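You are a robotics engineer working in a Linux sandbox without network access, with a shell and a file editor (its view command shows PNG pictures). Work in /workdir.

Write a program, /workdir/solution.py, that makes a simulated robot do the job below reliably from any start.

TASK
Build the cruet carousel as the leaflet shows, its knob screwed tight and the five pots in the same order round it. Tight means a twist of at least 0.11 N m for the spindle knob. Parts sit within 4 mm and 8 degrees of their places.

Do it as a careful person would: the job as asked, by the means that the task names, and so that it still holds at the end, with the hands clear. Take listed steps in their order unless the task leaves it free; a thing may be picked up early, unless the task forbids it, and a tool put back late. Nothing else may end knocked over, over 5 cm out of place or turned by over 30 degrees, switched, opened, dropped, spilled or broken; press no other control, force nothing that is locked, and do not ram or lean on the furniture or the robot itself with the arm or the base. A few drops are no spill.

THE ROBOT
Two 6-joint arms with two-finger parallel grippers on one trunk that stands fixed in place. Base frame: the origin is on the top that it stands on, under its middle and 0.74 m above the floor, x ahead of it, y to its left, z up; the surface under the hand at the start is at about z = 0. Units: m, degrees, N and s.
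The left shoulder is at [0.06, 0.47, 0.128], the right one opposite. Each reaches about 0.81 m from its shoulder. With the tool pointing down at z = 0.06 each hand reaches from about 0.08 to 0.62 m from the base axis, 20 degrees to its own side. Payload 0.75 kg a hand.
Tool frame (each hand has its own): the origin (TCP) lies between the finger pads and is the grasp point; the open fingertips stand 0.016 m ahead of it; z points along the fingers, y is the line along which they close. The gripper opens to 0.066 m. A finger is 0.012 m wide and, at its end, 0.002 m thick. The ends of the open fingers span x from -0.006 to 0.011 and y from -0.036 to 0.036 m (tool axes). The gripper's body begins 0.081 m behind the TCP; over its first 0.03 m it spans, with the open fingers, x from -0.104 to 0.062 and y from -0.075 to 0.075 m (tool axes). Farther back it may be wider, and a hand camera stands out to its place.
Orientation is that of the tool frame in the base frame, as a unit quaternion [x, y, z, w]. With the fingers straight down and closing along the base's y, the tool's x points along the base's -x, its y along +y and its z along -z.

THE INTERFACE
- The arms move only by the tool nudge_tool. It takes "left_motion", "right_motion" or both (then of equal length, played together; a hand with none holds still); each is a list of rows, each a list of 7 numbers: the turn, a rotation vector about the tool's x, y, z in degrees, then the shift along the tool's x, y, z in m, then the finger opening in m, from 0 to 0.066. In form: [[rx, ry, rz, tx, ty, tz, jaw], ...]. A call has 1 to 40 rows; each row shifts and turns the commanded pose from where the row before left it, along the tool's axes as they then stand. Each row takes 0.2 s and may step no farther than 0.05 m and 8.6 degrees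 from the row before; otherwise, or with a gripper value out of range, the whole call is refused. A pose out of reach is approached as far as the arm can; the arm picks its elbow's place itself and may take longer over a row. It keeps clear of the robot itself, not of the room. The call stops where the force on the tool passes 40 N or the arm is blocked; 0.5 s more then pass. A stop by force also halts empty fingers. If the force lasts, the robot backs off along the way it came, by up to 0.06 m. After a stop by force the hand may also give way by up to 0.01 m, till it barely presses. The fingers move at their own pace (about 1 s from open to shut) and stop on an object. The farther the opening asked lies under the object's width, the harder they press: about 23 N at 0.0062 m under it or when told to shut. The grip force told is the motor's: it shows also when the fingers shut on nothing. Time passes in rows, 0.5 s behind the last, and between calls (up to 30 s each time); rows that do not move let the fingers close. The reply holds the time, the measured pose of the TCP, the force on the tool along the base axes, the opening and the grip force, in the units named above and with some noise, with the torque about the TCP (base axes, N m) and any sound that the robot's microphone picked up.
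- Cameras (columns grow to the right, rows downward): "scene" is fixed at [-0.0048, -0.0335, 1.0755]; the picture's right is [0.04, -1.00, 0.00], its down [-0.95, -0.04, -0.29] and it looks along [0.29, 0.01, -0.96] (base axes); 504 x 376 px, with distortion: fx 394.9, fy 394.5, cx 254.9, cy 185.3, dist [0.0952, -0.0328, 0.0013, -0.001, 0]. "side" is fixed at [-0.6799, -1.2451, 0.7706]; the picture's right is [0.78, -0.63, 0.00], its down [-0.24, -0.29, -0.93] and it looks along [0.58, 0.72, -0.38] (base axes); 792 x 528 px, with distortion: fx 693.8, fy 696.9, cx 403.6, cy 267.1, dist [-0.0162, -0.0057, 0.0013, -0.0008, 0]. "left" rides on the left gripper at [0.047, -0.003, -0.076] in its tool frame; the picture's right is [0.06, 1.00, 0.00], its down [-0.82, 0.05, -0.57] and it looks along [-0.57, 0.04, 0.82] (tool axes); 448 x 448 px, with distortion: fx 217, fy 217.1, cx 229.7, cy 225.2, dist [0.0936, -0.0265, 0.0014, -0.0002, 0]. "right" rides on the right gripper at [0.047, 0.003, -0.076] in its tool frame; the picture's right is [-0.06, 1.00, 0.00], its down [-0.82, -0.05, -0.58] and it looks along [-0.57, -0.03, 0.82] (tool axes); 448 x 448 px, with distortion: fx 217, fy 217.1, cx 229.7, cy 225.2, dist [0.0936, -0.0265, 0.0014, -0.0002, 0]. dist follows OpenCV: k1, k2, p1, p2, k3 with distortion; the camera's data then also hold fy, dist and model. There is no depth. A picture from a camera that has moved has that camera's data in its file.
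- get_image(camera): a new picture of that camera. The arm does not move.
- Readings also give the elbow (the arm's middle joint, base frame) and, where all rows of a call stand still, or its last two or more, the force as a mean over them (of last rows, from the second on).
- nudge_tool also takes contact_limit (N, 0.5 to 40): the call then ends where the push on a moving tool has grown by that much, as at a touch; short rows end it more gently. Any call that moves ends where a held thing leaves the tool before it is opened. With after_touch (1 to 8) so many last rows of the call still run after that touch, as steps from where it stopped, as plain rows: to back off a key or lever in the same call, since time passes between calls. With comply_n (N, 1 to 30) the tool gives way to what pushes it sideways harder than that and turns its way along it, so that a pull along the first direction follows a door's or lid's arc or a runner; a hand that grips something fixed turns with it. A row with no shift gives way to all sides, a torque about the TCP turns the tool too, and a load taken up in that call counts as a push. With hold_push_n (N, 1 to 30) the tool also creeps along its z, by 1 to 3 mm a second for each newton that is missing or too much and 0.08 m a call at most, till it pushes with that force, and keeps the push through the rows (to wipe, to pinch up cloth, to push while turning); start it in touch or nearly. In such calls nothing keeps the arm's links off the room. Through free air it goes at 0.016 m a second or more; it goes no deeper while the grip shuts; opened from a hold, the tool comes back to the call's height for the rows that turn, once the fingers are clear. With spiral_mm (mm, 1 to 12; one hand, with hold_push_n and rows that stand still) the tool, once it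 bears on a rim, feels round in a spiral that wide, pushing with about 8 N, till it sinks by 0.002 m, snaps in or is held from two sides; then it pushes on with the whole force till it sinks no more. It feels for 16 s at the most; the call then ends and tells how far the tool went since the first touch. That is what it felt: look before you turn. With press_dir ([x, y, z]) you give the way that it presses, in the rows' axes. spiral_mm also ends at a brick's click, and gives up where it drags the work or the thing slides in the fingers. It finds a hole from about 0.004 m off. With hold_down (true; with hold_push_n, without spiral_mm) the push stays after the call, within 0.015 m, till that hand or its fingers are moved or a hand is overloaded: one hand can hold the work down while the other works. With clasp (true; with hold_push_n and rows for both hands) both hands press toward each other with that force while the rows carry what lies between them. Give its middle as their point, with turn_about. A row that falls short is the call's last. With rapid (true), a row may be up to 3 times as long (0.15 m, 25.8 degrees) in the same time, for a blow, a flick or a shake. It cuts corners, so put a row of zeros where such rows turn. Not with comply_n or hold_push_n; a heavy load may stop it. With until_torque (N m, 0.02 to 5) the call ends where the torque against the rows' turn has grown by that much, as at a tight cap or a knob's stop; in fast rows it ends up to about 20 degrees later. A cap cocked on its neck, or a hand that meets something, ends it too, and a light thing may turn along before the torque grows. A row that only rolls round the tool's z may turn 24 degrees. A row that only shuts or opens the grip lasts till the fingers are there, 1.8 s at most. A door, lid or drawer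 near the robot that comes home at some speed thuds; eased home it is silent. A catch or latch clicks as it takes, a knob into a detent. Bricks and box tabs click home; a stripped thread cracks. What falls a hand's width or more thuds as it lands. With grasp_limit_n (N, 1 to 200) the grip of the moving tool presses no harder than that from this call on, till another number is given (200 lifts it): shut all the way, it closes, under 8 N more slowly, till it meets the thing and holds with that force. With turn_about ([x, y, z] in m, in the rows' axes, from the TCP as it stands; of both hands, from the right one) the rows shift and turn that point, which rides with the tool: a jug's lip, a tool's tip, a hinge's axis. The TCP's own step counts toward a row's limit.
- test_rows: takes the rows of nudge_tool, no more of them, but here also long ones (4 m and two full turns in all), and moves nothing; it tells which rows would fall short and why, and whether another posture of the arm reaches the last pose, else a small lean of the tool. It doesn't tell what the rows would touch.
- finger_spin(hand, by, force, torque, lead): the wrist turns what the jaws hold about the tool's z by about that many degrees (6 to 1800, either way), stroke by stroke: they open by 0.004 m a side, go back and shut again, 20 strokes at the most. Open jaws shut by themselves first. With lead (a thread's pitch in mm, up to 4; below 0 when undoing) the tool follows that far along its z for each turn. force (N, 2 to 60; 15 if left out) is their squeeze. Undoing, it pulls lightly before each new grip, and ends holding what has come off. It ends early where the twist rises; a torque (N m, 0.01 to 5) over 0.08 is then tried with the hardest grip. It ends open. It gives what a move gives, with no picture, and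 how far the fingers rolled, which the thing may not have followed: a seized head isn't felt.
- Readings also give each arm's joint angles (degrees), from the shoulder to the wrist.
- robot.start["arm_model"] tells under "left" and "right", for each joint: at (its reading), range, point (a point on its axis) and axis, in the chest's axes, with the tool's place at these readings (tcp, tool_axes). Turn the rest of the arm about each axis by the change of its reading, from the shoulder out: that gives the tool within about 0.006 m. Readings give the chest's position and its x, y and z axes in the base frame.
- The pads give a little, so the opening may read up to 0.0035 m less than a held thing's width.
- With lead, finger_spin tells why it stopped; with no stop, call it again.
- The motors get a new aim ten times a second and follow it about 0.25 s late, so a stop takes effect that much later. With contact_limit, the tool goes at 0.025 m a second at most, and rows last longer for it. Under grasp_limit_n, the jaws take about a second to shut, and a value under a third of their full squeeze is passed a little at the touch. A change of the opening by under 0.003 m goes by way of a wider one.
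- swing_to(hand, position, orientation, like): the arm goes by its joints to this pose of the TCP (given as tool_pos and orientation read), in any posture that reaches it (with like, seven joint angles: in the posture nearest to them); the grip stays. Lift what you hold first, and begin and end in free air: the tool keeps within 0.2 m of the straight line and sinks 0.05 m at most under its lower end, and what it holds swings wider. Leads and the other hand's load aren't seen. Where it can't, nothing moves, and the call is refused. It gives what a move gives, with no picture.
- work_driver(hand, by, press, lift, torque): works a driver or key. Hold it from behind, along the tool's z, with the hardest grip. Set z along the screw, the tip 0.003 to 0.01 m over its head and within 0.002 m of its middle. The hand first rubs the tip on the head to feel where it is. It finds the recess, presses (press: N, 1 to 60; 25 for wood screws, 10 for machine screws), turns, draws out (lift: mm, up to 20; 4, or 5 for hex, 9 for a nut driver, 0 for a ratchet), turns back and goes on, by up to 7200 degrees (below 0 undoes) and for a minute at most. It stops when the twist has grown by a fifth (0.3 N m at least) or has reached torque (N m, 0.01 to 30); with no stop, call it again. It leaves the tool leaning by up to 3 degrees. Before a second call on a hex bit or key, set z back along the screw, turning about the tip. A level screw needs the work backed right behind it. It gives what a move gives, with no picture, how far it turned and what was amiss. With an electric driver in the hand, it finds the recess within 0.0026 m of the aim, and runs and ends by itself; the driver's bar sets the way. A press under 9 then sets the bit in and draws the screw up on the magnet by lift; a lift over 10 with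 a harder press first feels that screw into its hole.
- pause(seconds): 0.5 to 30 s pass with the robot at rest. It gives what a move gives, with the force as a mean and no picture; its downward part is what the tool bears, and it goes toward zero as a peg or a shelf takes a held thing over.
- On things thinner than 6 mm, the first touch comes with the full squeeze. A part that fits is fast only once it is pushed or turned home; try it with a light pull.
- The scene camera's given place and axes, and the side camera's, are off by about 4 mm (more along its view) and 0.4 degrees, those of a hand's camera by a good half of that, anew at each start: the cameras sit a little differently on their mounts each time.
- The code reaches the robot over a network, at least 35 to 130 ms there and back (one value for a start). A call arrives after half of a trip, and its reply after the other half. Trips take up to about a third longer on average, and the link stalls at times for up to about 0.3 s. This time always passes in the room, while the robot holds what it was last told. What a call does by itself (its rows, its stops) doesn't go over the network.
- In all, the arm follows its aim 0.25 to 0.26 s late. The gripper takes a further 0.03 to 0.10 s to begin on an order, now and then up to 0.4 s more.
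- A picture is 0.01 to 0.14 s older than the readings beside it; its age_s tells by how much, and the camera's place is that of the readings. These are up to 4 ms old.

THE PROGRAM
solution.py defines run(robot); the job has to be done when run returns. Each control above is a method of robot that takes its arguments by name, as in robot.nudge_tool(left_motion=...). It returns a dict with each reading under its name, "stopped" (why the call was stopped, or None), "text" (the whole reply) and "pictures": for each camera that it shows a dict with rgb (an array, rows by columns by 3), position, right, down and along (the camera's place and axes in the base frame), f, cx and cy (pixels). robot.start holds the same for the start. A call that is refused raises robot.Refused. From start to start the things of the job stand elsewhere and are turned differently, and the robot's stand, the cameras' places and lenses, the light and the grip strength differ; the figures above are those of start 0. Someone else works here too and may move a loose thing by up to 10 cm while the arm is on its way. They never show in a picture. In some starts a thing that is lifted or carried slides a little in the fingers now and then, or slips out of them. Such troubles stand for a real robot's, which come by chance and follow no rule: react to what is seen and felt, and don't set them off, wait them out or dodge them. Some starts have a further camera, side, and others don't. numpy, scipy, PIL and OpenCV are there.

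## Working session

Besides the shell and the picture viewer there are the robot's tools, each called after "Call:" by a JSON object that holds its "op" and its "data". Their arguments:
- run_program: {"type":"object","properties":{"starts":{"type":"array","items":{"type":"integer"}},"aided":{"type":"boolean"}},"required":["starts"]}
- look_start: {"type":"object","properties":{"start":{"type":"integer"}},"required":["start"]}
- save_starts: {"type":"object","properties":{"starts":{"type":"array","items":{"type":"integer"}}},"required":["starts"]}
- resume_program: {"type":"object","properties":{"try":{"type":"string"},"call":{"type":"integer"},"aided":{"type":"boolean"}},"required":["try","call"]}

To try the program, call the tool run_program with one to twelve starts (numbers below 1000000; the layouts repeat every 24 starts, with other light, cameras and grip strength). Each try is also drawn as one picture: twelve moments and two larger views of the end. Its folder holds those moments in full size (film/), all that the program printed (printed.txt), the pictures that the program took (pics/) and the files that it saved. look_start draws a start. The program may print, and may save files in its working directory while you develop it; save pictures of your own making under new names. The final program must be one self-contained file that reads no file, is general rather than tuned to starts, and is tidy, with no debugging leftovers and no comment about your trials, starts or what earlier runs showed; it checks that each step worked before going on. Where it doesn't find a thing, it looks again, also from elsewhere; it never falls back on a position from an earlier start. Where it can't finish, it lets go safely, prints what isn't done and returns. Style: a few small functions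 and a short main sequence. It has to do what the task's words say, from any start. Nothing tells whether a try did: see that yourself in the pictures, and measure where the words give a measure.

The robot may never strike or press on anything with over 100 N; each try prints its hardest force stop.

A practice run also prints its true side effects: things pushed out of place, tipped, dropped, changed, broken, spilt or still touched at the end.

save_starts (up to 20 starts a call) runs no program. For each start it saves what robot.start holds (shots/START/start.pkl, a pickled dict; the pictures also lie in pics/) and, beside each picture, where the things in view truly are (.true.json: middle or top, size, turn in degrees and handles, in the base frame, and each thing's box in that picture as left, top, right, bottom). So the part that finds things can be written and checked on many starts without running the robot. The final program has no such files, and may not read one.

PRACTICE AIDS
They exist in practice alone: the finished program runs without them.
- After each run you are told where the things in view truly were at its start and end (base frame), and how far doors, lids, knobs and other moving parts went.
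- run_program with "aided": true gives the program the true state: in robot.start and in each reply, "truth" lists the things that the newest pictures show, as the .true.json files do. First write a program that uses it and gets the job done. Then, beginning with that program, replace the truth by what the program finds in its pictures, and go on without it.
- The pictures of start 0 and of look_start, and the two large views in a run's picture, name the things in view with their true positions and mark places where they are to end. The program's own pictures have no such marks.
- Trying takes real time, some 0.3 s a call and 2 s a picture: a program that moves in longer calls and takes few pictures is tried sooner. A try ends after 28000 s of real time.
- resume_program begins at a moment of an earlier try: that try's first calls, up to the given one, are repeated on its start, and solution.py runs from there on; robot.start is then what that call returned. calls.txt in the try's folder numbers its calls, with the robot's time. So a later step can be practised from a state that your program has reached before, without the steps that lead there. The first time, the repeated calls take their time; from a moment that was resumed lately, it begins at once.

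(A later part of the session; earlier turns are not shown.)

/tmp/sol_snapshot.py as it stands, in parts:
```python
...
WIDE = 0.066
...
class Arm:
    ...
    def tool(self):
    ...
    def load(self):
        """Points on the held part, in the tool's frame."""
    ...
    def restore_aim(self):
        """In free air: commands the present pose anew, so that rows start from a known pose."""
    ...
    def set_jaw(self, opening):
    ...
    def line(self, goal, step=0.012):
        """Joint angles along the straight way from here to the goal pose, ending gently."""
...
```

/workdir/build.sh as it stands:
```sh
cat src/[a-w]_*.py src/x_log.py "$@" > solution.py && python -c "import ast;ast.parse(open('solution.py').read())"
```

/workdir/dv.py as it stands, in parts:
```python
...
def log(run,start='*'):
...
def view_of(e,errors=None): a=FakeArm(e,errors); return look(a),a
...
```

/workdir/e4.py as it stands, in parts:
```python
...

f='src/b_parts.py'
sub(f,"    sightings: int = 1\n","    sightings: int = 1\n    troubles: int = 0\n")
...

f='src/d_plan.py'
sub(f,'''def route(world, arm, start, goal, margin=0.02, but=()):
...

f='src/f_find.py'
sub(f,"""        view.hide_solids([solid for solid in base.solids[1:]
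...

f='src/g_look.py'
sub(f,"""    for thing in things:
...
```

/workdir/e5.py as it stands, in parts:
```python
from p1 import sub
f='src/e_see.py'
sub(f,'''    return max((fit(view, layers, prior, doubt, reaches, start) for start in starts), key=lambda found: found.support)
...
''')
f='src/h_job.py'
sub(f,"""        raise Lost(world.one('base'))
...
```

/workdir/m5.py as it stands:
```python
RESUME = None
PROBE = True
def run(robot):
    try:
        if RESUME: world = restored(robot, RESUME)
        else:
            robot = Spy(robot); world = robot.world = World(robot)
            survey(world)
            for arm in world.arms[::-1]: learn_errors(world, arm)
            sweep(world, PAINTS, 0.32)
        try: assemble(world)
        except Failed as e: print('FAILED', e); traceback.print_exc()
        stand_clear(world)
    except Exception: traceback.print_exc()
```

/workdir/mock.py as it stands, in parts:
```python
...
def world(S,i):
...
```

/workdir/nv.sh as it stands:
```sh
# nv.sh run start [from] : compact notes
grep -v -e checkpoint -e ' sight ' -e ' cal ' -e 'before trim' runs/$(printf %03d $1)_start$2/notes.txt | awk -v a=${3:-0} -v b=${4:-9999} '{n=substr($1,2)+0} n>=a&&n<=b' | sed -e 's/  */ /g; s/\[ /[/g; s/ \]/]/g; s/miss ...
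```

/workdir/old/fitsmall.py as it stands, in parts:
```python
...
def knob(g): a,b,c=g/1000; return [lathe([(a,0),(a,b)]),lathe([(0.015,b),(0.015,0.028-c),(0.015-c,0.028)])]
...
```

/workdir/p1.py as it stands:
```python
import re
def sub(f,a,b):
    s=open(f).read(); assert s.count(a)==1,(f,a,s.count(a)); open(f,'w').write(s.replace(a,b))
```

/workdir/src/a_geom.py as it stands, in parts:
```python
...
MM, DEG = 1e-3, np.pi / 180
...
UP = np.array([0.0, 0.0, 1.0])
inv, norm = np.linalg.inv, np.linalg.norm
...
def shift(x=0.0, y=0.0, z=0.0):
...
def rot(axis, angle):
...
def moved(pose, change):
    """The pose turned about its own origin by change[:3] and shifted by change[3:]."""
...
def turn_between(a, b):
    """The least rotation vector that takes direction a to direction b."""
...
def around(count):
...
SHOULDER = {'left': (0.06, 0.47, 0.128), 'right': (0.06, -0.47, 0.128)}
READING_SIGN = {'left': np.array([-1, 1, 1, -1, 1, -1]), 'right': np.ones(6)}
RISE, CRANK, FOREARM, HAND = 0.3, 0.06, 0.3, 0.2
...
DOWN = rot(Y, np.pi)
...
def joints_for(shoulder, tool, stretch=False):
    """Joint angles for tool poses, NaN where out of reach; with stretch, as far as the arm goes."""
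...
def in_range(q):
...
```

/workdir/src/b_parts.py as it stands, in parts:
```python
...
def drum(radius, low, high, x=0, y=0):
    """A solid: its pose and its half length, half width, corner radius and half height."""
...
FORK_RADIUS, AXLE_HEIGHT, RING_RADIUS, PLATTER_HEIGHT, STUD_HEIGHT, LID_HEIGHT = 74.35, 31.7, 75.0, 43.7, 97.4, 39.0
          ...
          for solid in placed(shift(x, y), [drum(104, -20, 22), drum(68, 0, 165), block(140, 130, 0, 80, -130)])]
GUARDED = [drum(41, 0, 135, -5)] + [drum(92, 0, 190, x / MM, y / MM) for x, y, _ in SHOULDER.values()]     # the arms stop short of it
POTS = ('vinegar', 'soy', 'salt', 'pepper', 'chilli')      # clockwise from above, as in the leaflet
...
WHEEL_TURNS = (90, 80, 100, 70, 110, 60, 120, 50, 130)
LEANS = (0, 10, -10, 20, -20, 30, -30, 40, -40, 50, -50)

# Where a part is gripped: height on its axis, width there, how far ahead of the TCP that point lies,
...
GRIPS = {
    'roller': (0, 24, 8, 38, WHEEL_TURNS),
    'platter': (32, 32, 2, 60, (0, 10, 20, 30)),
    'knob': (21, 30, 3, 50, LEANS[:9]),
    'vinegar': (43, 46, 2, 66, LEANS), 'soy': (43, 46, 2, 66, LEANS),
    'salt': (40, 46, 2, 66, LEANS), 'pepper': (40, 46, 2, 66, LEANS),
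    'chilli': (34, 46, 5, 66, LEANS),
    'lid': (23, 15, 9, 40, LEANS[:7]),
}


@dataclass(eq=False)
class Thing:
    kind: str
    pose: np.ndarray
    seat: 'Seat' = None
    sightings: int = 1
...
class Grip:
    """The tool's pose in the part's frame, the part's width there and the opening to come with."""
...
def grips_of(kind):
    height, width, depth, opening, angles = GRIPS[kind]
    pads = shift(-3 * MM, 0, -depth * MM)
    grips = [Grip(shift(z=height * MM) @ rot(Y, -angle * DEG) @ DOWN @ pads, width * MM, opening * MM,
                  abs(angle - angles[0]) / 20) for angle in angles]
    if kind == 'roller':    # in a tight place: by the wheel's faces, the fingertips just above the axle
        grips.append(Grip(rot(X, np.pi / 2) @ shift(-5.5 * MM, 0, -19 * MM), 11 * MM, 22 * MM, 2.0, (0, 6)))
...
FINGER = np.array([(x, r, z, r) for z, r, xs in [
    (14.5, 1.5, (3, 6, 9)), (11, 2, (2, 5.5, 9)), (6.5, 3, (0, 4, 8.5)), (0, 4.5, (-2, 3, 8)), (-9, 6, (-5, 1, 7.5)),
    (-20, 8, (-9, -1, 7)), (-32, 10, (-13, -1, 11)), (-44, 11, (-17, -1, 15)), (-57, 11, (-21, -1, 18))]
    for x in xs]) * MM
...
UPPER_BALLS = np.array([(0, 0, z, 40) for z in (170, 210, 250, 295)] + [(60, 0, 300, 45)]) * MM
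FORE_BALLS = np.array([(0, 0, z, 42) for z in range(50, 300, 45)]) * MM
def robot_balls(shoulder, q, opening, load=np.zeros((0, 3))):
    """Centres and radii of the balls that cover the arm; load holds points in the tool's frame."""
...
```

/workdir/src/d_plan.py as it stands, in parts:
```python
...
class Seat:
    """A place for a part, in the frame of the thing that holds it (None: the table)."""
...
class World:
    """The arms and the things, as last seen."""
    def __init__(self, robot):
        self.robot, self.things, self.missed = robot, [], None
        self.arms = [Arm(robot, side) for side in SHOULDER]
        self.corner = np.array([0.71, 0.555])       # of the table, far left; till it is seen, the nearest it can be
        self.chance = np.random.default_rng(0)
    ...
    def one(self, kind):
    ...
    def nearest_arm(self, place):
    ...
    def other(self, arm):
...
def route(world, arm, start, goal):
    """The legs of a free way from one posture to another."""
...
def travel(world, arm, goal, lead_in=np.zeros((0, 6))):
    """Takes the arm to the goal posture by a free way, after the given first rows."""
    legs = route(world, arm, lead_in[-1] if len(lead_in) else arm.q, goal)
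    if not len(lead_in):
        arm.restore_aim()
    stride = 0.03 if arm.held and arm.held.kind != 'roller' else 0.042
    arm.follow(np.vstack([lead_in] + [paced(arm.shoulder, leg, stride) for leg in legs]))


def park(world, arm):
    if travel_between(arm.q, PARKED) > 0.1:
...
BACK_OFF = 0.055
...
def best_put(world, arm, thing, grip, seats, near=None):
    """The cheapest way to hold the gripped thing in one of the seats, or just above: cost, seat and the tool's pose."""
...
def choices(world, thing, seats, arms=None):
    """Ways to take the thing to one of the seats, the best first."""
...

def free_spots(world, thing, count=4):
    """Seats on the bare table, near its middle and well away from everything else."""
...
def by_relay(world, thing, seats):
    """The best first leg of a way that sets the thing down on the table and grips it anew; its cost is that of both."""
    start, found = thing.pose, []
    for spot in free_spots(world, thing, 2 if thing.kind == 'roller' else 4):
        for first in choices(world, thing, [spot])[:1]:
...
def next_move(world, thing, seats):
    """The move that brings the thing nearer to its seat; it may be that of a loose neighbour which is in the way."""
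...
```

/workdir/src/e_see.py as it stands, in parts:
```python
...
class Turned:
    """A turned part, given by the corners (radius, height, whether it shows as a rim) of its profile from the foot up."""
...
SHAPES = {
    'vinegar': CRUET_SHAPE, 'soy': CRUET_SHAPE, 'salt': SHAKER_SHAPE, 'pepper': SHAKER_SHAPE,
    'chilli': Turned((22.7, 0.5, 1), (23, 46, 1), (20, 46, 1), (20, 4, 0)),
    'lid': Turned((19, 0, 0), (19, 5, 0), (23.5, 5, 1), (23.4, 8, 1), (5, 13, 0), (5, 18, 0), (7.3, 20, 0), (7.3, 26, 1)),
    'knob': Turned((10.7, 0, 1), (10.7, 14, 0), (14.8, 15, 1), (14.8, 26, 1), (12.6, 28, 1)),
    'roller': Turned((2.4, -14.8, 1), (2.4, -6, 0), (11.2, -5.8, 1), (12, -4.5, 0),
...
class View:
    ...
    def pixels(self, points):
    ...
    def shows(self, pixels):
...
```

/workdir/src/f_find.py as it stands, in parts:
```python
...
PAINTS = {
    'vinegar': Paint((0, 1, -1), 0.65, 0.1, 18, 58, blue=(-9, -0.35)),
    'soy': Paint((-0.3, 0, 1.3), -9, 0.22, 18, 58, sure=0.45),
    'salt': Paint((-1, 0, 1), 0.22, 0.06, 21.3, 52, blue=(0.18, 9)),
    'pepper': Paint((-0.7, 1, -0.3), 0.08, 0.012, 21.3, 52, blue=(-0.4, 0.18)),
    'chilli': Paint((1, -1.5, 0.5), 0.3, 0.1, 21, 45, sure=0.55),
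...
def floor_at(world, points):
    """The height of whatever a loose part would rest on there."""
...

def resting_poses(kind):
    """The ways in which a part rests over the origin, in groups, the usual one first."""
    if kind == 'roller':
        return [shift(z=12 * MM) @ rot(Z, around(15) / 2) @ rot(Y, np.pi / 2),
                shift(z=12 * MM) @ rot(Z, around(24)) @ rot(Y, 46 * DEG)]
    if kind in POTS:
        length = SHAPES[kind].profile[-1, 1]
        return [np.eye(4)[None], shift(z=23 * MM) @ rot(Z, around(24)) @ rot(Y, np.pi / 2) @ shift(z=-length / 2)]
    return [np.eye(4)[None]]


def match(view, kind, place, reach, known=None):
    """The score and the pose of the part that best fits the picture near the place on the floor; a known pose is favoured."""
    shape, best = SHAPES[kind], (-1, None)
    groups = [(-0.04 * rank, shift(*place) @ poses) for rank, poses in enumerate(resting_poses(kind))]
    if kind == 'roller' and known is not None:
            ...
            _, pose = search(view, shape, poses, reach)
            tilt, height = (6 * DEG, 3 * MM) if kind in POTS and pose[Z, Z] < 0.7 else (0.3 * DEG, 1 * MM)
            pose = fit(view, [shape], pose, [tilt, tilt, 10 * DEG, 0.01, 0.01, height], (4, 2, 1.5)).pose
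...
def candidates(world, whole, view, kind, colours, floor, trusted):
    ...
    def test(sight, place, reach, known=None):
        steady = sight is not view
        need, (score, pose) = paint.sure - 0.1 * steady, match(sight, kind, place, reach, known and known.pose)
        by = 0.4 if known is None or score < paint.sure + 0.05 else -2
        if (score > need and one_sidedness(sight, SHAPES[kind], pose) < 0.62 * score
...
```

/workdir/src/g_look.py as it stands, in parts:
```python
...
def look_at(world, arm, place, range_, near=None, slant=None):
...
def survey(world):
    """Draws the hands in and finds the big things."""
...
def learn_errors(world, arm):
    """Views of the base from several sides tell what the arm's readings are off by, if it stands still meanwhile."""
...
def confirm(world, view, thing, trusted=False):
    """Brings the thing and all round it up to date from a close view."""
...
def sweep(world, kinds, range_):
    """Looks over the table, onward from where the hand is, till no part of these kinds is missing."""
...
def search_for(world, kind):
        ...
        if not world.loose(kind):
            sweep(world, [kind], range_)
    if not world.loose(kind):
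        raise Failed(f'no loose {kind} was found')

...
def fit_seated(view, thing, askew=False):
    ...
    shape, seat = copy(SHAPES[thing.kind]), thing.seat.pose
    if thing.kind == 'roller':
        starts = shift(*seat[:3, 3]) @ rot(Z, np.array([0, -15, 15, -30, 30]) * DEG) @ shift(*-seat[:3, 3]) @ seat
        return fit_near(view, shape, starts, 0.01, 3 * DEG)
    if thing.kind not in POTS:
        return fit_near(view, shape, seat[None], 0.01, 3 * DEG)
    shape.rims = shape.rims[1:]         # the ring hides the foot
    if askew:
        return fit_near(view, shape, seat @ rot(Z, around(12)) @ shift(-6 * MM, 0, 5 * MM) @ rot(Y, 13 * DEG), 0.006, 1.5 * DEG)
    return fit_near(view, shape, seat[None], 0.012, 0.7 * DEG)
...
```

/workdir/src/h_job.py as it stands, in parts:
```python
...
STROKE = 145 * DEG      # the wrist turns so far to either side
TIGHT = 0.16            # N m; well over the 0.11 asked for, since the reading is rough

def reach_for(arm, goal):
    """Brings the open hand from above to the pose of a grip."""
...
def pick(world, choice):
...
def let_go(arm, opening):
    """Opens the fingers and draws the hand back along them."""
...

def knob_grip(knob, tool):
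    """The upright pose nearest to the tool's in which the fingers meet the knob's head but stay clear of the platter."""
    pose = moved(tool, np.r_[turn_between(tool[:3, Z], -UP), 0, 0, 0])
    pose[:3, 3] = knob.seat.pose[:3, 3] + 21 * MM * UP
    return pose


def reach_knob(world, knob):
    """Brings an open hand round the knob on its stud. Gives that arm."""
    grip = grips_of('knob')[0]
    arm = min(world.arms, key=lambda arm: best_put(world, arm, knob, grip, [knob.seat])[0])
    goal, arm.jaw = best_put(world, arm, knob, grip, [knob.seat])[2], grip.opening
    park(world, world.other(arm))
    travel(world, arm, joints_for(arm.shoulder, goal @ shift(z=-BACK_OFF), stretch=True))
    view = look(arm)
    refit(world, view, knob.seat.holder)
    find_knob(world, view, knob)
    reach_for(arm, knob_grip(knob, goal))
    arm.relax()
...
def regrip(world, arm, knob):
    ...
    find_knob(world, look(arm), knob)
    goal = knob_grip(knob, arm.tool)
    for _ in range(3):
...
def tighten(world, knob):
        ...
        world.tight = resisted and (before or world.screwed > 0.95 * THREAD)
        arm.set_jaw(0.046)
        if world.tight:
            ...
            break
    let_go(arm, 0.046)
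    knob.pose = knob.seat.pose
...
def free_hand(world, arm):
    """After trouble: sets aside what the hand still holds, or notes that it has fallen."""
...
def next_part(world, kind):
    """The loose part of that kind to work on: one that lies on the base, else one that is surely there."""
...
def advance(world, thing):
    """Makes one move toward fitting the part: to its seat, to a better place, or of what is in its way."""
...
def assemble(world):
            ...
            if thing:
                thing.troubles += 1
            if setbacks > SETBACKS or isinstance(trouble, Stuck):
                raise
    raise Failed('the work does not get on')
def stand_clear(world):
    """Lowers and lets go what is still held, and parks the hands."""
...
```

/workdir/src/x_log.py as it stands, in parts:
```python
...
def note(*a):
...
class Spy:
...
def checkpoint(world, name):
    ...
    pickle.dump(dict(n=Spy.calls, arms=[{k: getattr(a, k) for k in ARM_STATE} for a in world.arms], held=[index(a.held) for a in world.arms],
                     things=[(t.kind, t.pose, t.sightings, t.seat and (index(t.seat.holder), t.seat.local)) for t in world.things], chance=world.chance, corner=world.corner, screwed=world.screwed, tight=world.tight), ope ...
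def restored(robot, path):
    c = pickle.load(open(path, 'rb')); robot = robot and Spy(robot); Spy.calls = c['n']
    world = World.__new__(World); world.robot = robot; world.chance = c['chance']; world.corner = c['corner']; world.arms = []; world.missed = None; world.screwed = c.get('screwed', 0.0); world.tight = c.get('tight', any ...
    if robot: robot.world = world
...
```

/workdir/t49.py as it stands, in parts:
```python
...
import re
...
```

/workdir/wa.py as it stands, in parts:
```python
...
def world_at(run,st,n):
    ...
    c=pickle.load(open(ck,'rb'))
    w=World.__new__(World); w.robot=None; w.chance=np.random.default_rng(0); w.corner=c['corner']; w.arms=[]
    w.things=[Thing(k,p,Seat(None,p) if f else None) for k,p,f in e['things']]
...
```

```bash
cd /workdir; cat > t58.py <<'EOF'
from dv import *
import json
rows=[]
for st in range(24):
    t=json.load(open(glob.glob('shots/%d/pics/*scene.true.json'%st)[0])); t=t['things'] if isinstance(t,dict) else t
    b=[x for x in t if 'base' in x['name']][0]['centre']
    d=min(np.hypot(b[0]-s[0],b[1]-s[1]) for s in SHOULDER.values()); side=min(SHOULDER,key=lambda k:np.hypot(b[0]-SHOULDER[k][0],b[1]-SHOULDER[k][1]))
    s=SHOULDER[side]; br=np.arctan2(b[1]-s[1],b[0]-s[0])
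    el=[joints_for(s,shift(b[0],b[1],0.118)@rot(Z,br)@rot(Y,-l*DEG)@DOWN)[2]/DEG for l in (0,3,6,9)]
    rows.append((round(d,3),st,side,np.round(el)))
for r in sorted(rows,key=lambda r:r[0]): print(*r)
EOF
python t58.py; ls runs/025_start35 | grep -v ckpt; python t49.py 27:88 | cut -c1-330
```

```text
0.461 21 left [81. 84. 87. 90.]
0.472 9 left [77. 80. 84. 87.]
0.477 18 left [75. 79. 82. 85.]
0.477 22 right [76. 79. 82. 85.]
0.483 2 right [73. 77. 80. 84.]
0.483 8 left [73. 77. 80. 84.]
0.49 0 right [71. 75. 78. 81.]
0.49 1 right [71. 75. 78. 82.]
0.494 20 left [70. 73. 77. 80.]
0.5 6 right [67. 71. 75. 78.]
0.505 4 left [65. 69. 73. 77.]
0.51 19 left [63. 67. 71. 75.]
0.516 23 right [61. 65. 69. 73.]
0.521 3 left [59. 63. 67. 71.]
0.523 10 left [58. 63. 67. 71.]
0.523 12 left [58. 63. 67. 71.]
0.523 14 left [58. 63. 67. 71.]
0.524 15 left [58. 62. 66. 70.]
0.525 5 right [57. 62. 66. 70.]
0.525 11 left [57. 62. 66. 70.]
0.533 17 right [53. 58. 63. 67.]
0.535 7 left [52. 57. 62. 66.]
0.54 13 left [50. 55. 60. 65.]
0.552 16 left [42. 49. 54. 59.]
calls.txt
film
film.png
log.seq
notes.txt
pics
printed.txt
solution.py
27:88 186 left [0.2  0.49 0.04] [-13.9, -20.3, 0.0, 150.9, 5.9, 60.8, 8.5] ["left hand out of reach, approached as far as the arm can: row 2 (row 2: the arm would meet the robot's body; short by 0.007 m and 0.0 degrees)"]
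27:88 195 left [0.2  0.48 0.04] [-12.8, -21.0, 0.0, 150.7, 5.6, 61.6, 8.7] ["left hand out of reach, approached as far as the arm can: row 1 (row 1: the arm would meet the robot's body; short by 0.003 m and 0.0 degrees)"]
27:88 204 left [0.2  0.48 0.05] [-12.9, -21.9, 0.0, 150.7, 5.7, 62.5, 9.2] ["left hand out of reach, approached as far as the arm can: row 1 (row 1: the arm would meet the robot's body; short by 0.008 m and 0.0 degrees)"]
27:88 213 left [0.2  0.48 0.04] [-13.3, -21.2, 0.0, 150.9, 5.9, 61.7, 8.3] ["left hand out of reach, approached as far as the arm can: row 1 (row 1: the arm would meet the robot's body; short by 0.009 m and 0.0 degrees)"]
27:88 222 left [0.2  0.48 0.04] [-12.3, -20.1, 0.0, 150.8, 5.8, 60.6, 9.0] ["left hand out of reach, approached as far as the arm can: row 2 (row 2: the arm would meet the robot's body; short by 0.008 m and 0.0 degrees)"]
```

```bash
cd /workdir; sh nv.sh 27 88 176 246 | grep "choice\|TROUBLE\|width\|pick err\|seated"; sh nv.sh 27 72 125 140
```

```text
#180 seated roller 0.492 [-0.8 0.35 0.56][0.19 -0.82 -0.1] 1.036
#182 choice roller left 5.229 0.024 10.05 True
#186 TROUBLE the left arm was stopped: out of reach
#191 choice roller left 6.547 0.024 9.943 True
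#195 TROUBLE the left arm was stopped: out of reach
#200 choice roller left 6.895 0.024 9.86 True
#204 TROUBLE the left arm was stopped: out of reach
#209 choice roller left 6.367 0.024 10 True
#213 TROUBLE the left arm was stopped: out of reach
#218 choice roller left 9.304 0.024 9.932 True
#222 TROUBLE the left arm was stopped: out of reach
#227 choice roller left 9.588 0.024 19.99 True
#231 pick error [-0.37 0.09 0.06][-0.23 0.79 -0.27]
#232 width 0.0225
#240 seated roller 0.5176 [2.27 1.59 -0.64][-0.28 0.33 -0.14] 2.846
#243 seated roller 0.4716 [-1.88 -1.24 -2.99][0.39 -0.16 -0.02] 3.746
#243 seated roller 0.5019 [3.14 -1.32 1.81][0.12 -0.24 -0.15] 3.856
#243 seated roller 0.4919 [1.59 1.25 4.34][-0.62 0.58 0.01] 4.791
#243 seated roller 0.4352 [0.05 -0.46 -0.39][0.74 -0.25 -0.01] 0.6031
#243 seated roller 0.4935 [1.59 -0.7 0.31][0.02 -0.71 -0.01] 1.763
#243 seated roller 0.3719 [-0.2 0.52 31.14][-0.7 0.59 0.06] 31.15
#245 seated roller 0.5138 [0.27 -2.94 -0.3][0.18 0.3 0.11] 2.962
#126 held roller 0.5817 [0. 0.75 -0.49][-0.88 0.87 1.]
#126 refit base 0.8284 338 [0.07 0.18 0.13][-2.75 -0.71 -0.13]
#127 hover error [0.1 0. 0.29][-0.15 0.8 -1.38]
#128 put error [-0.08 -0.08 -0.05][0.33 -0.55 0.05]
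#132 refit base 0.6102 372 [0.13 -0.33 0.02][0.81 0.06 -0.44]
#132 seated roller 0.513 [3.49 -0.23 0.19][0.05 -0.46 -0.15] 3.499
#132 TROUBLE no grip on the roller is free
#136 choice roller left 10.31 0.024 19.96 True
#138 pick change [-0. 0.04 -0.29][0.21 -0.45 -0.03]
#140 pick error [0.17 -0.17 -0.25][-0.19 -0.26 0.82]
```

```bash
cd /workdir; cat > t59.py <<'EOF'
from dv import *
rows=[]
for d in sorted(glob.glob('runs/02[57]_start*')):
  run,st=int(d[5:8]),d.split('start')[1]; L=log(run,st)
  for e in L:
    if e['name']!='nudge_tool' or 'arms' not in e: continue
    s=[s for s in e['arms'] if s+'_motion' in e['kw']][0]; r=e['r']
    q=np.array(r[s+'_joint angles'])[[0,1,3,4,5,6]]*READING_SIGN[s]*DEG
    stop="robot's body" in r['text']
    c,rad=robot_balls(SHOULDER[s],q[None],r[s+'_grip_width']); k=len(UPPER_BALLS)+len(FORE_BALLS)+2*len(FINGER); c,rad=c[0,k:],rad[k:]
    h=np.hypot(*(c-SHOULDER[s])[:,:2].T)-rad
    i=h.argmin()
    if h.min()<0.105: rows.append((round(h.min()/MM),int(i),round(c[i,2]/MM),st,e['n'],s[0],'STOP' if stop else '',np.round(q/DEG).astype(int).tolist()))
last=None
for r in sorted(rows):
    key=(r[3],r[6],r[1],r[0]//3)
    if key!=last: print(*r)
    last=key
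EOF
python t59.py | head -70
```

```text
-38 28 438 33 656 r  [4, -68, 130, 41, 104, -139]
-37 28 437 89 227 r  [14, -67, 130, 42, 106, -159]
-34 28 427 89 781 r  [29, -70, 133, 26, 100, -113]
-33 28 416 51 720 l  [-1, -72, 135, -21, 118, 90]
-32 28 378 46 781 r  [33, -75, 144, 37, 88, -59]
-31 28 415 51 892 l  [-32, -72, 135, -14, 102, 73]
-29 28 490 89 225 r  [30, -62, 119, 28, 107, -98]
-27 28 491 89 415 r  [43, -62, 119, 24, 103, -74]
-25 28 418 46 767 r  [45, -70, 135, 13, 97, 11]
-21 28 388 51 560 l  [-8, -72, 141, -8, 83, -28]
-13 9 303 89 816 l  [-20, -66, 131, 13, 100, 51]
-8 28 499 89 231 r  [44, -56, 114, 6, 92, -146]
-2 28 494 39 217 l  [-2, -58, 117, -9, 93, 63]
1 28 434 89 417 r  [70, -62, 131, 14, 74, -81]
2 28 417 51 453 r  [45, -65, 135, 4, 79, -23]
3 28 434 46 785 r  [53, -63, 131, 10, 71, -44]
8 10 411 39 215 l  [4, -50, 108, 1, 126, 45]
9 28 433 46 783 r  [51, -61, 131, 13, 71, -63]
10 0 307 51 918 l  [64, -57, 130, 2, 98, 102]
44 17 344 33 655 r  [-7, -49, 124, 33, 106, -80]
53 0 253 89 722 l  [32, -45, 138, -1, 87, 99]
54 28 489 89 233 r  [45, -46, 114, 4, 72, -141]
57 24 353 51 430 l  [70, -44, 123, 1, 101, 133]
59 28 437 89 235 r  [61, -49, 126, 6, 63, -115]
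63 9 330 88 67 l  [32, -41, 121, -4, 102, 89]
64 9 253 33 550 l  [-1, -43, 136, 5, 87, 58]
67 28 380 46 787 r  [51, -52, 139, 4, 52, -35]
74 25 239 32 348 r  [92, -29, 139, -2, 78, -146]
75 28 372 33 658 r  [32, -48, 138, 10, 39, -99]
76 17 261 35 196 l  [-15, -39, 133, -2, 87, -70]
76 25 354 89 791 r  [20, -39, 120, 0, 98, -134]
77 17 176 35 194 l STOP [-17, -34, 148, -2, 67, -72]
79 19 322 51 558 l  [39, -42, 123, 1, 99, 16]
81 25 149 32 367 r  [78, -21, 154, 5, 52, -140]
82 17 169 35 162 l STOP [-4, -31, 147, -10, 68, -59]
82 25 203 32 363 r  [75, -27, 146, 4, 67, -142]
83 17 167 35 188 l STOP [-3, -29, 147, -11, 68, -59]
83 17 261 35 190 l  [-14, -39, 133, -2, 86, -55]
83 25 173 32 365 r  [77, -24, 150, 4, 59, -139]
85 9 267 89 918 l  [-156, -18, 135, -1, 112, 77]
85 19 323 62 67 r  [74, -42, 122, 0, 99, 27]
86 24 181 32 353 r  [98, -26, 151, -11, 60, 142]
87 17 209 35 160 l  [-13, -36, 142, -2, 75, -53]
87 19 326 46 653 r  [4, -42, 122, 1, 98, -30]
87 24 180 32 354 r  [98, -25, 151, -11, 60, 142]
88 0 308 33 420 l  [20, -42, 124, 6, 88, 92]
88 24 176 32 357 r STOP [98, -25, 151, -12, 58, 142]
88 24 180 32 355 r  [97, -25, 151, -11, 60, 141]
90 17 213 35 192 l  [-13, -36, 141, -2, 76, -53]
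91 9 269 89 538 l  [-140, -18, 134, -1, 113, 77]
91 19 142 35 202 l  [-21, -30, 152, -1, 59, 11]
91 19 151 51 187 l STOP [-89, -29, 151, 4, 65, 24]
93 19 117 35 203 l  [-20, -25, 155, -2, 51, 12]
94 19 133 88 213 l STOP [13, -21, 151, -6, 62, -8]
94 19 172 35 200 l  [-20, -33, 147, -2, 67, 10]
94 19 174 51 185 l  [-89, -32, 148, 4, 71, 24]
95 19 112 88 168 l  [-110, -16, 152, -3, 56, 4]
96 8 119 49 413 r  [35, -19, 151, 9, 53, -123]
96 19 131 88 186 l STOP [14, -20, 151, -6, 61, -8]
96 19 139 88 194 l  [13, -22, 150, -6, 63, -9]
97 0 109 39 161 l  [-48, -19, 153, 1, 47, 93]
97 8 120 49 412 r  [35, -19, 151, 8, 53, -122]
97 9 323 51 428 l  [37, -35, 119, 1, 96, 74]
97 19 107 35 135 l  [-76, -17, 154, -6, 53, -14]
97 19 130 88 222 l STOP [12, -20, 151, -6, 61, -9]
97 19 137 88 185 l  [14, -21, 150, -6, 63, -8]
97 28 355 33 660 r  [42, -43, 139, -1, 62, -96]
98 0 110 39 160 l  [-47, -19, 152, 1, 48, 94]
98 8 144 49 411 r  [33, -23, 148, 8, 60, -122]
98 9 186 62 372 l  [-24, -32, 144, -8, 67, 65]
```

```bash
cd /workdir; cat > e1.py <<'EOF'
from p1 import sub
sub('src/b_parts.py', "drum(92, 0, 190,", "drum(104, 0, 190,")
sub('src/d_plan.py', '''    legs = route(world, arm, lead_in[-1] if len(lead_in) else arm.q, goal)
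    if not len(lead_in):
        arm.restore_aim()
''', '''    try:
        legs = route(world, arm, lead_in[-1] if len(lead_in) else arm.q, goal)
    except Failed:      # from a tight place the hand first draws straight back, or lifts its load
        lead_in = arm.line(shift(z=0.06) @ arm.tool if arm.held else arm.tool @ shift(z=-0.05))
        legs = route(world, arm, lead_in[-1], goal)
    if not len(lead_in):
        arm.restore_aim()
''')
sub('src/h_job.py', '''def knob_grip(knob, tool):
    """The upright pose nearest to the tool's in which the fingers meet the knob's head but stay clear of the platter."""
    pose = moved(tool, np.r_[turn_between(tool[:3, Z], -UP), 0, 0, 0])
    pose[:3, 3] = knob.seat.pose[:3, 3] + 21 * MM * UP
    return pose
''', '''def knob_grip(arm, knob, tool):
    """The pose nearest to the tool's for turning the knob from above; it leans only at the end of the arm's reach."""
    place = knob.seat.pose[:3, 3] + 21 * MM * UP
    outward = (place - arm.shoulder) * (1, 1, 0)
    lean = np.clip((norm(outward) - 0.53) / HAND, 0, 0.15)
    pose = moved(tool, np.r_[turn_between(tool[:3, Z], lean * outward / norm(outward) - UP), 0, 0, 0])
    pose[:3, 3] = place
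    return pose
''')
sub('src/h_job.py', '''    grip = grips_of('knob')[0]
    arm = min(world.arms, key=lambda arm: best_put(world, arm, knob, grip, [knob.seat])[0])
    goal, arm.jaw = best_put(world, arm, knob, grip, [knob.seat])[2], grip.opening
    park(world, world.other(arm))
    travel(world, arm, joints_for(arm.shoulder, goal @ shift(z=-BACK_OFF), stretch=True))
''', '''    arm = world.nearest_arm(knob.middle)
    x, y, _ = knob.middle - arm.shoulder
    goal, arm.jaw = knob_grip(arm, knob, rot(Z, np.arctan2(y, x)) @ DOWN), KNOB_OPENING
    park(world, world.other(arm))
    travel(world, arm, joints_for(arm.shoulder, goal @ shift(z=-BACK_OFF), stretch=True))
''')
sub('src/h_job.py', "reach_for(arm, knob_grip(knob, goal))", "reach_for(arm, knob_grip(arm, knob, goal))")
sub('src/h_job.py', "goal = knob_grip(knob, arm.tool)", "goal = knob_grip(arm, knob, arm.tool)")
sub('src/h_job.py', "arm.set_jaw(0.046)", "arm.set_jaw(KNOB_OPENING)")
sub('src/h_job.py', "let_go(arm, 0.046)", "let_go(arm, KNOB_OPENING)")
sub('src/h_job.py', "TIGHT = 0.16 ", "KNOB_OPENING = 0.047\nTIGHT = 0.16 ")
EOF
python e1.py; sh build.sh m5.py; cat > t60.py <<'EOF'
from dv import *
run,st,name=int(sys.argv[1]),sys.argv[2],sys.argv[3]; a,b=int(sys.argv[4]),int(sys.argv[5])
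L=log(run,st); ims=[]
for e in L:
    if not a<=e['n']<=b or e['name']!='get_image' or e['kw']['camera']=='scene': continue
    t=e['r'].get('truth') or []; t=t['things'] if isinstance(t,dict) else t
    k=[x for x in t if name in x['name']]
    if not k: continue
    v,arm=view_of(e); c=np.array(k[0]['centre']); d=norm(c-v.pose[:3,3])
    if d<0.3:
        px=v.pixels(c[None])[0]
        if v.shows(px[None])[0]:
            print(e['n'],round(d,2),px,{q:k[0][q] for q in('centre','tilt','yaw','size')})
            ims.append(zoom(v.picture['rgb'],px[0],px[1],45,300)[0])
ims=ims[:8]
while len(ims)%4: ims.append(ims[0]*0)
cv2.imwrite('v/c.png',np.vstack([np.hstack(ims[i:i+4]) for i in range(0,len(ims),4)])[...,::-1])
EOF
python t60.py 27 89 knob 160 600
```

```text
160 0.18 [237.05 124.58] {'centre': [0.503, -0.045, 0.014], 'tilt': 0, 'yaw': -75.0, 'size': [0.03, 0.03, 0.028]}
162 0.15 [235.96 158.94] {'centre': [0.503, -0.045, 0.014], 'tilt': 0, 'yaw': -75.0, 'size': [0.03, 0.03, 0.028]}
170 0.26 [154.31 128.42] {'centre': [0.545, -0.055, 0.014], 'tilt': 180, 'yaw': -119.0, 'size': [0.03, 0.03, 0.028]}
286 0.3 [312.73 153.77] {'centre': [0.545, -0.055, 0.014], 'tilt': 180, 'yaw': -119.0, 'size': [0.03, 0.03, 0.028]}
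342 0.24 [212.35 136.01] {'centre': [0.545, -0.055, 0.014], 'tilt': 180, 'yaw': -119.0, 'size': [0.03, 0.03, 0.028]}
466 0.25 [155.94 130.15] {'centre': [0.545, -0.055, 0.014], 'tilt': 180, 'yaw': -119.0, 'size': [0.03, 0.03, 0.028]}
```

View /workdir/v/c.png

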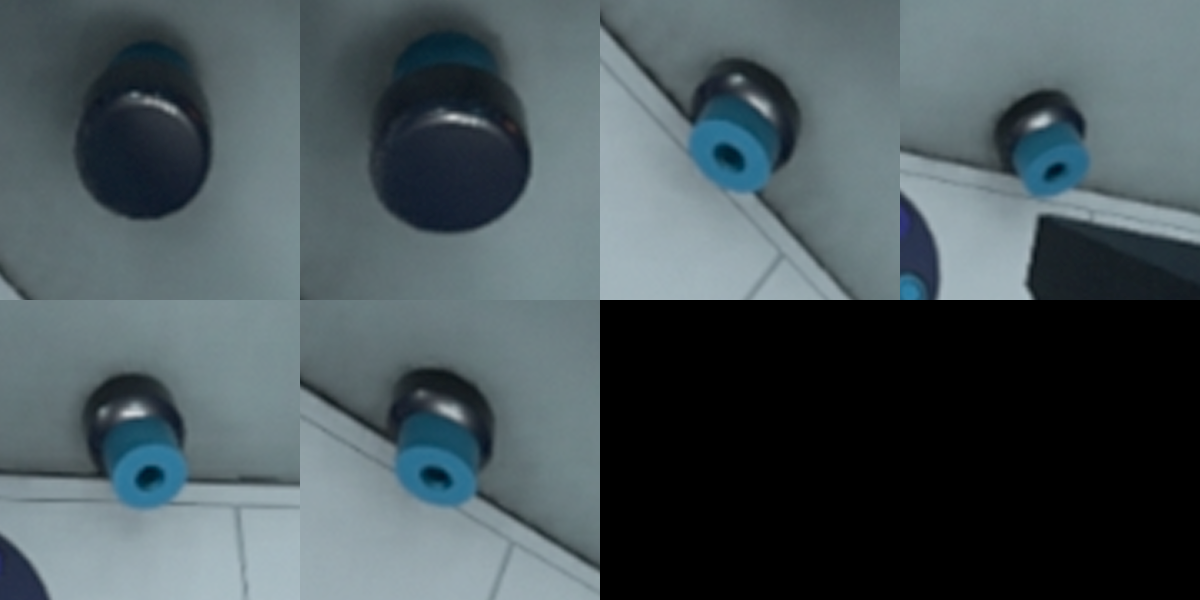

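```bash
cd /workdir; cat > e1.py <<'EOF'
from p1 import sub
sub('src/b_parts.py', """    'knob': (21, 30, 3, 50, LEANS[:9]),
""", """    'knob': (21, 30, 3, 50, LEANS),
""")
sub('src/b_parts.py', """    'lid': (23, 15, 9, 40, LEANS[:7]),
}
""", """    'lid': (23, 15, 9, 40, LEANS[:7]),
}
# A part that has fallen on its head is gripped like this, and set down at the tilt from which it falls on by itself.
RIGHTING_GRIPS = {
    'knob': (7, 21.5, 5, 42, (140, -140, 150, -150, 130, -130, 160, -160)),
    'lid': (6.5, 47, 4, 66, (90, -90, 100, -100, 80, -80, 110, -110)),
}
RIGHTING_TILT = {'knob': 108, 'lid': 55}
""")
sub('src/b_parts.py', """    height, width, depth, opening, angles = GRIPS[kind]
    pads = shift(-3 * MM, 0, -depth * MM)
    grips = [Grip(shift(z=height * MM) @ rot(Y, -angle * DEG) @ DOWN @ pads, width * MM, opening * MM,
                  abs(angle - angles[0]) / 20) for angle in angles]
""", """    grips = []
    for height, width, depth, opening, angles in [table[kind] for table in (GRIPS, RIGHTING_GRIPS) if kind in table]:
        pads = shift(-3 * MM, 0, -depth * MM)
        grips += [Grip(shift(z=height * MM) @ rot(Y, -angle * DEG) @ DOWN @ pads, width * MM, opening * MM,
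                       abs(abs(angle) - angles[0]) / 20) for angle in angles]
""")
sub('src/d_plan.py', """    if thing.kind == 'roller':
        lying = shift(z=12 * MM) @ rot(Z, around(6) / 2) @ rot(Y, np.pi / 2)
        return [Seat(None, seat.local @ pose, seat.cost) for seat in seats for pose in lying]
    return seats
""", """    if thing.kind == 'roller':
        poses = tilted('roller', 90, around(6) / 2)
    elif thing.pose[Z, Z] < -0.4 and thing.kind in RIGHTING_TILT:
        poses = tilted(thing.kind, RIGHTING_TILT[thing.kind], around(8))
    else:
        return seats
    return [Seat(None, seat.local @ pose, seat.cost) for seat in seats for pose in poses]
""")
sub('src/d_plan.py', """def free_spots(world""", """def tilted(kind, degrees, turns):
    \"\"\"Poses in which the tilted part just touches the floor, with its middle over the origin.\"\"\"
    (r, z), sine, cosine = SHAPES[kind].profile.T, np.sin(degrees * DEG), np.cos(degrees * DEG)
    return rot(Z, turns) @ shift(-(z.min() + z.max()) / 2 * sine, 0, np.max(r * sine - z * cosine)) @ rot(Y, degrees * DEG)


def free_spots(world""")
sub('src/d_plan.py', "free_spots(world, thing, 2 if thing.kind == 'roller' else 4)", "free_spots(world, thing, 2 if thing.kind == 'roller' or start[Z, Z] < -0.4 else 4)")
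sub('src/d_plan.py', """        self.robot, self.things, self.missed = robot, [], None
""", """        self.robot, self.things, self.missed = robot, [], None
        self.troubled = set()                       # the kinds of which a part may have fallen over
""")
sub('src/f_find.py', """def resting_poses(kind):
    \"\"\"The ways in which a part rests over the origin, in groups, the usual one first.\"\"\"
    if kind == 'roller':
        return [shift(z=12 * MM) @ rot(Z, around(15) / 2) @ rot(Y, np.pi / 2),
                shift(z=12 * MM) @ rot(Z, around(24)) @ rot(Y, 46 * DEG)]
    if kind in POTS:
        length = SHAPES[kind].profile[-1, 1]
        return [np.eye(4)[None], shift(z=23 * MM) @ rot(Z, around(24)) @ rot(Y, np.pi / 2) @ shift(z=-length / 2)]
    return [np.eye(4)[None]]


def match(view, kind, place, reach, known=None):
""", """def resting_poses(kind, fallen=False):
    \"\"\"The ways in which a part rests over the origin, in groups, the usual one first.\"\"\"
    if kind == 'roller':
        return [tilted(kind, 90, around(15) / 2), tilted(kind, 46, around(24))]
    tilts = (90,) if kind in POTS else (180, 82 if kind == 'knob' else 129) if fallen else ()
    return [np.eye(4)[None]] + [tilted(kind, tilt, around(1 if tilt == 180 else 24)) for tilt in tilts]


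def match(view, kind, place, reach, known, fallen):
""")
sub('src/f_find.py', "enumerate(resting_poses(kind))]", "enumerate(resting_poses(kind, fallen))]")
sub('src/f_find.py', "if kind in POTS and pose[Z, Z] < 0.7 else", "if kind != 'roller' and abs(pose[Z, Z]) < 0.8 else")
sub('src/f_find.py', """        need, (score, pose) = paint.sure - 0.1 * steady, match(sight, kind, place, reach, known and known.pose)
""", """        need = paint.sure - 0.1 * steady
        score, pose = match(sight, kind, place, reach, known and known.pose, kind in world.troubled)
""")
sub('src/e_see.py', "'knob': Turned((10.7, 0, 1),", "'knob': Turned((3.5, 0, 1), (10.7, 0, 1),")
sub('src/h_job.py', """                thing.troubles += 1
            if setbacks""", """                thing.troubles += 1
                world.troubled.add(thing.kind)
            if setbacks""")
sub('src/g_look.py', """            sweep(world, [kind], range_)
""", """            sweep(world, [kind], range_)
            world.troubled.add(kind)
""")
sub('src/x_log.py', "world.missed = None;", "world.missed = None; world.troubled = set(c.get('troubled', ()));")
sub('src/x_log.py', "chance=world.chance,", "chance=world.chance, troubled=world.troubled,")
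sub('wa.py', "w.arms=[]", "w.arms=[]; w.troubled=set(c.get('troubled',())); w.missed=None")
EOF
python e1.py; sh build.sh m5.py; cat > t61.py <<'EOF'
from wa import *
w=world_at(27,89,160); k=w.one('knob'); lid=w.one('lid'); pl=w.one('platter')
rng=np.random.default_rng(1)
def show(c): return '%s %.1f w%.0f lean %.0f%s'%(c.arm.side,c.cost,c.grip.width/MM,np.arccos(-c.pick[Z,Z])/DEG,' relay' if c.seat.holder is None else '')
for thing,seats,tilts in((k,[Seat(pl,shift(z=(STUD_HEIGHT-PLATTER_HEIGHT)*MM))],(180,90,74)),(lid,[Seat(pl,shift(0.075,0,0.045))],(129,))):
  home=thing.pose
  for tilt in tilts:
    for xy in((0.545,-0.055),(0.16,0.0),(0.48,0.08),(0.17,-0.12),(0.35,-0.25)):
        h=rng.uniform(0,6.28); p=np.r_[xy,0.]; p[2]=floor_at(w,p)
        thing.pose=shift(*p)@tilted(thing.kind,tilt,h); t0=time.time()
        try: r=show(next_move(w,thing,seats))
        except Failed as e: r=e
        print(thing.kind,tilt,xy,round(h/DEG),r,'%.0fs'%(time.time()-t0),flush=True)
  thing.pose=home
EOF
python t61.py
```

```text
knob 180 (0.545, -0.055) 184 right 27.3 w22 lean 20 relay 25s
knob 180 (0.16, 0.0) 342 right 22.7 w22 lean 30 relay 34s
knob 180 (0.48, 0.08) 52 left 23.0 w22 lean 40 relay 26s
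knob 180 (0.17, -0.12) 341 right 22.0 w22 lean 40 relay 33s
knob 180 (0.35, -0.25) 112 right 21.9 w22 lean 40 relay 19s
knob 90 (0.545, -0.055) 152 no grip on the knob is free 3s
knob 90 (0.16, 0.0) 298 no grip on the knob is free 2s
knob 90 (0.48, 0.08) 147 no grip on the knob is free 1s
knob 90 (0.17, -0.12) 198 right 11.6 w30 lean 40 1s
knob 90 (0.35, -0.25) 10 right 11.4 w30 lean 40 0s
knob 74 (0.545, -0.055) 271 no grip on the knob is free 2s
knob 74 (0.16, 0.0) 194 right 14.3 w30 lean 24 12s
knob 74 (0.48, 0.08) 119 left 9.3 w30 lean 34 0s
knob 74 (0.17, -0.12) 284 right 0.0 w15 lean 0 relay 3s
knob 74 (0.35, -0.25) 109 right 10.2 w30 lean 24 0s
lid 129 (0.545, -0.055) 163 right 25.5 w47 lean 39 relay 18s
lid 129 (0.16, 0.0) 48 left 14.1 w47 lean 41 relay 31s
lid 129 (0.48, 0.08) 145 left 13.4 w47 lean 29 relay 29s
lid 129 (0.17, -0.12) 73 left 12.1 w47 lean 39 relay 16s
lid 129 (0.35, -0.25) 94 right 14.8 w47 lean 39 relay 13s
```

```bash
cd /workdir; cat > e1.py <<'EOF'
from p1 import sub
sub('src/b_parts.py', "40, -40, 50, -50)\n", "40, -40, 50, -50, 90, -90)\n")
sub('src/b_parts.py', "'knob': (21, 30, 3, 50, LEANS),", "'knob': (21, 30, 5, 50, LEANS),")
sub('src/d_plan.py', """    elif thing.pose[Z, Z] < -0.4 and thing.kind in RIGHTING_TILT:
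        poses = tilted(thing.kind, RIGHTING_TILT[thing.kind], around(8))
    else:
        return seats
""", """    elif thing.pose[Z, Z] < -0.4 and thing.kind in RIGHTING_TILT:
        poses = tilted(thing.kind, RIGHTING_TILT[thing.kind], around(8))
    else:
        poses = [np.eye(4)] + list(tilted(thing.kind, 90, around(6))) * int(thing.pose[Z, Z] < 0.4)
""")
sub('src/d_plan.py', """    for spot in free_spots(world, thing, 2 if thing.kind == 'roller' or start[Z, Z] < -0.4 else 4):
        for first in choices(world, thing, [spot])[:1]:
            thing.pose = spot.pose
            for second in choices(world, thing, seats)[:1]:
""", """    for spot in free_spots(world, thing, 4 if start[Z, Z] > 0.9 else 2):
        for first in choices(world, thing, [spot])[:1]:
            thing.pose, upright = spot.pose, Seat(None, shift(*spot.pose[:2, 3]), 20)
            for second in choices(world, thing, seats if thing.kind == 'roller' or spot.pose[Z, Z] > 0.9 else [upright])[:1]:
""")
sub('src/d_plan.py', '''    """The best first leg of a way that sets the thing down on the table and grips it anew; its cost is that of both."""
''', '''    """First legs of ways that set the thing down on the table and grip it anew, to fit it or else to stand it up.

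    Each costs as much as both legs.
    """
''')
EOF
python e1.py; sh build.sh m5.py; sed -i 's/(180,90,74)/(90,74)/; s/,(lid,\[Seat(pl,shift(0.075,0,0.045))\],(129,)))/,(w.one("pepper"),[Seat(pl,shift(0.075,0,0.006))],(90,)))/; s/ relay. if/ relay %.1f'"'"'%c.seat.pose[Z,Z] if/' t61.py; python t61.py
```

```text
knob 90 (0.545, -0.055) 184 no grip on the knob is free 9s
knob 90 (0.16, 0.0) 342 right 40.1 w30 lean 0 relay 0.0 26s
knob 90 (0.48, 0.08) 52 left 16.1 w30 lean 40 29s
knob 90 (0.17, -0.12) 341 right 14.7 w30 lean 40 36s
knob 90 (0.35, -0.25) 112 right 14.7 w30 lean 40 39s
knob 74 (0.545, -0.055) 152 no grip on the knob is free 27s
knob 74 (0.16, 0.0) 298 right 10.8 w30 lean 24 1s
knob 74 (0.48, 0.08) 147 left 10.7 w30 lean 24 1s
knob 74 (0.17, -0.12) 198 right 7.1 w30 lean 44 1s
knob 74 (0.35, -0.25) 10 right 7.1 w30 lean 44 1s
pepper 90 (0.545, -0.055) 271 no grip on the pepper is free 7s
pepper 90 (0.16, 0.0) 194 left 34.5 w46 lean 0 relay 0.0 30s
pepper 90 (0.48, 0.08) 119 left 11.9 w46 lean 40 1s
pepper 90 (0.17, -0.12) 284 right 0.1 w15 lean 0 relay 1.0 11s
pepper 90 (0.35, -0.25) 109 right 9.8 w46 lean 40 0s
```

```bash
cd /workdir; cat > m8.py <<'EOF'
def truth_of(world, kind):
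    t = world.robot.truth; t = t['things'] if isinstance(t, dict) else t
    return [(x['centre'], x['tilt']) for x in t if NAMES.get(x['name']) == kind]
def drop(world, kind, lean):
    thing = next_part(world, kind)
    confirm(world, look_at(world, world.nearest_arm(thing.middle), thing.middle, 0.19), thing)
    choice = choices(world, thing, free_spots(world, thing)[:1])[0]; arm = choice.arm
    pick(world, choice)
    spot = np.array([0.3, -0.25, 0.0]) if arm.side == 'left' else np.array([0.3, 0.2, 0])
    spot = free_spots(world, thing)[0].pose[:3, 3]
    x, y, _ = spot - arm.shoulder
    for roll in (0, 90, -90):
        q = joints_for(arm.shoulder, shift(*spot[:2], 0.13) @ rot(Z, np.arctan2(y, x)) @ rot(Y, -lean * DEG) @ DOWN @ rot(Z, roll * DEG))
        if in_range(q): break
    travel(world, arm, q, arm.line(shift(z=0.03) @ arm.tool))
    arm.set_jaw(WIDE); thing.troubles = 1; world.troubled.add(kind)
def recover(world, kind):
    for _ in range(10):
        thing = None
        checkpoint(world, '%d_%s' % (Spy.calls, kind))
        try:
            for arm in world.arms: free_hand(world, arm)
            thing = next_part(world, kind)
            advance(world, thing)
            if thing.fitted:
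                thing.seat = None; thing.troubles = 0; note('RECOVERED', kind, truth_of(world, kind)); return
            note('MOVED', kind)
        except Failed as t:
            note('TROUBLE', t, truth_of(world, kind))
            if thing: thing.troubles += 1
def seats_for(world, thing):
    if thing.kind == 'knob': return [Seat(world.one('base'), shift(z=STUD_HEIGHT * MM))]
    return [Seat(None, HOME[thing.kind])]
def check_seat(world, arm, thing): look_at(world, arm, thing.middle, 0.2)
old_next = next_move
def next_move(world, thing, seats):
    note('state', thing.kind, thing.middle / MM, 'tilt', np.arccos(thing.pose[Z, Z]) / DEG, truth_of(world, thing.kind))
    return old_next(world, thing, seats)
HOME = {}
def run(robot):
    try:
        robot = Spy(robot); world = robot.world = World(robot)
        survey(world)
        for arm in world.arms[::-1]: learn_errors(world, arm)
        sweep(world, PAINTS, 0.32)
        HOME.update({t.kind: t.pose for t in world.things})
        for kind, lean in (('knob', 70), ('lid', 75), ('knob', 55), ('lid', 60), ('chilli', 60), ('vinegar', 60)):
            try: drop(world, kind, lean); note('DROPPED', kind)
            except Exception: traceback.print_exc()
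            recover(world, kind)
        stand_clear(world)
    except Exception: traceback.print_exc()
EOF
sh build.sh m8.py
```

```text
(no output)
```

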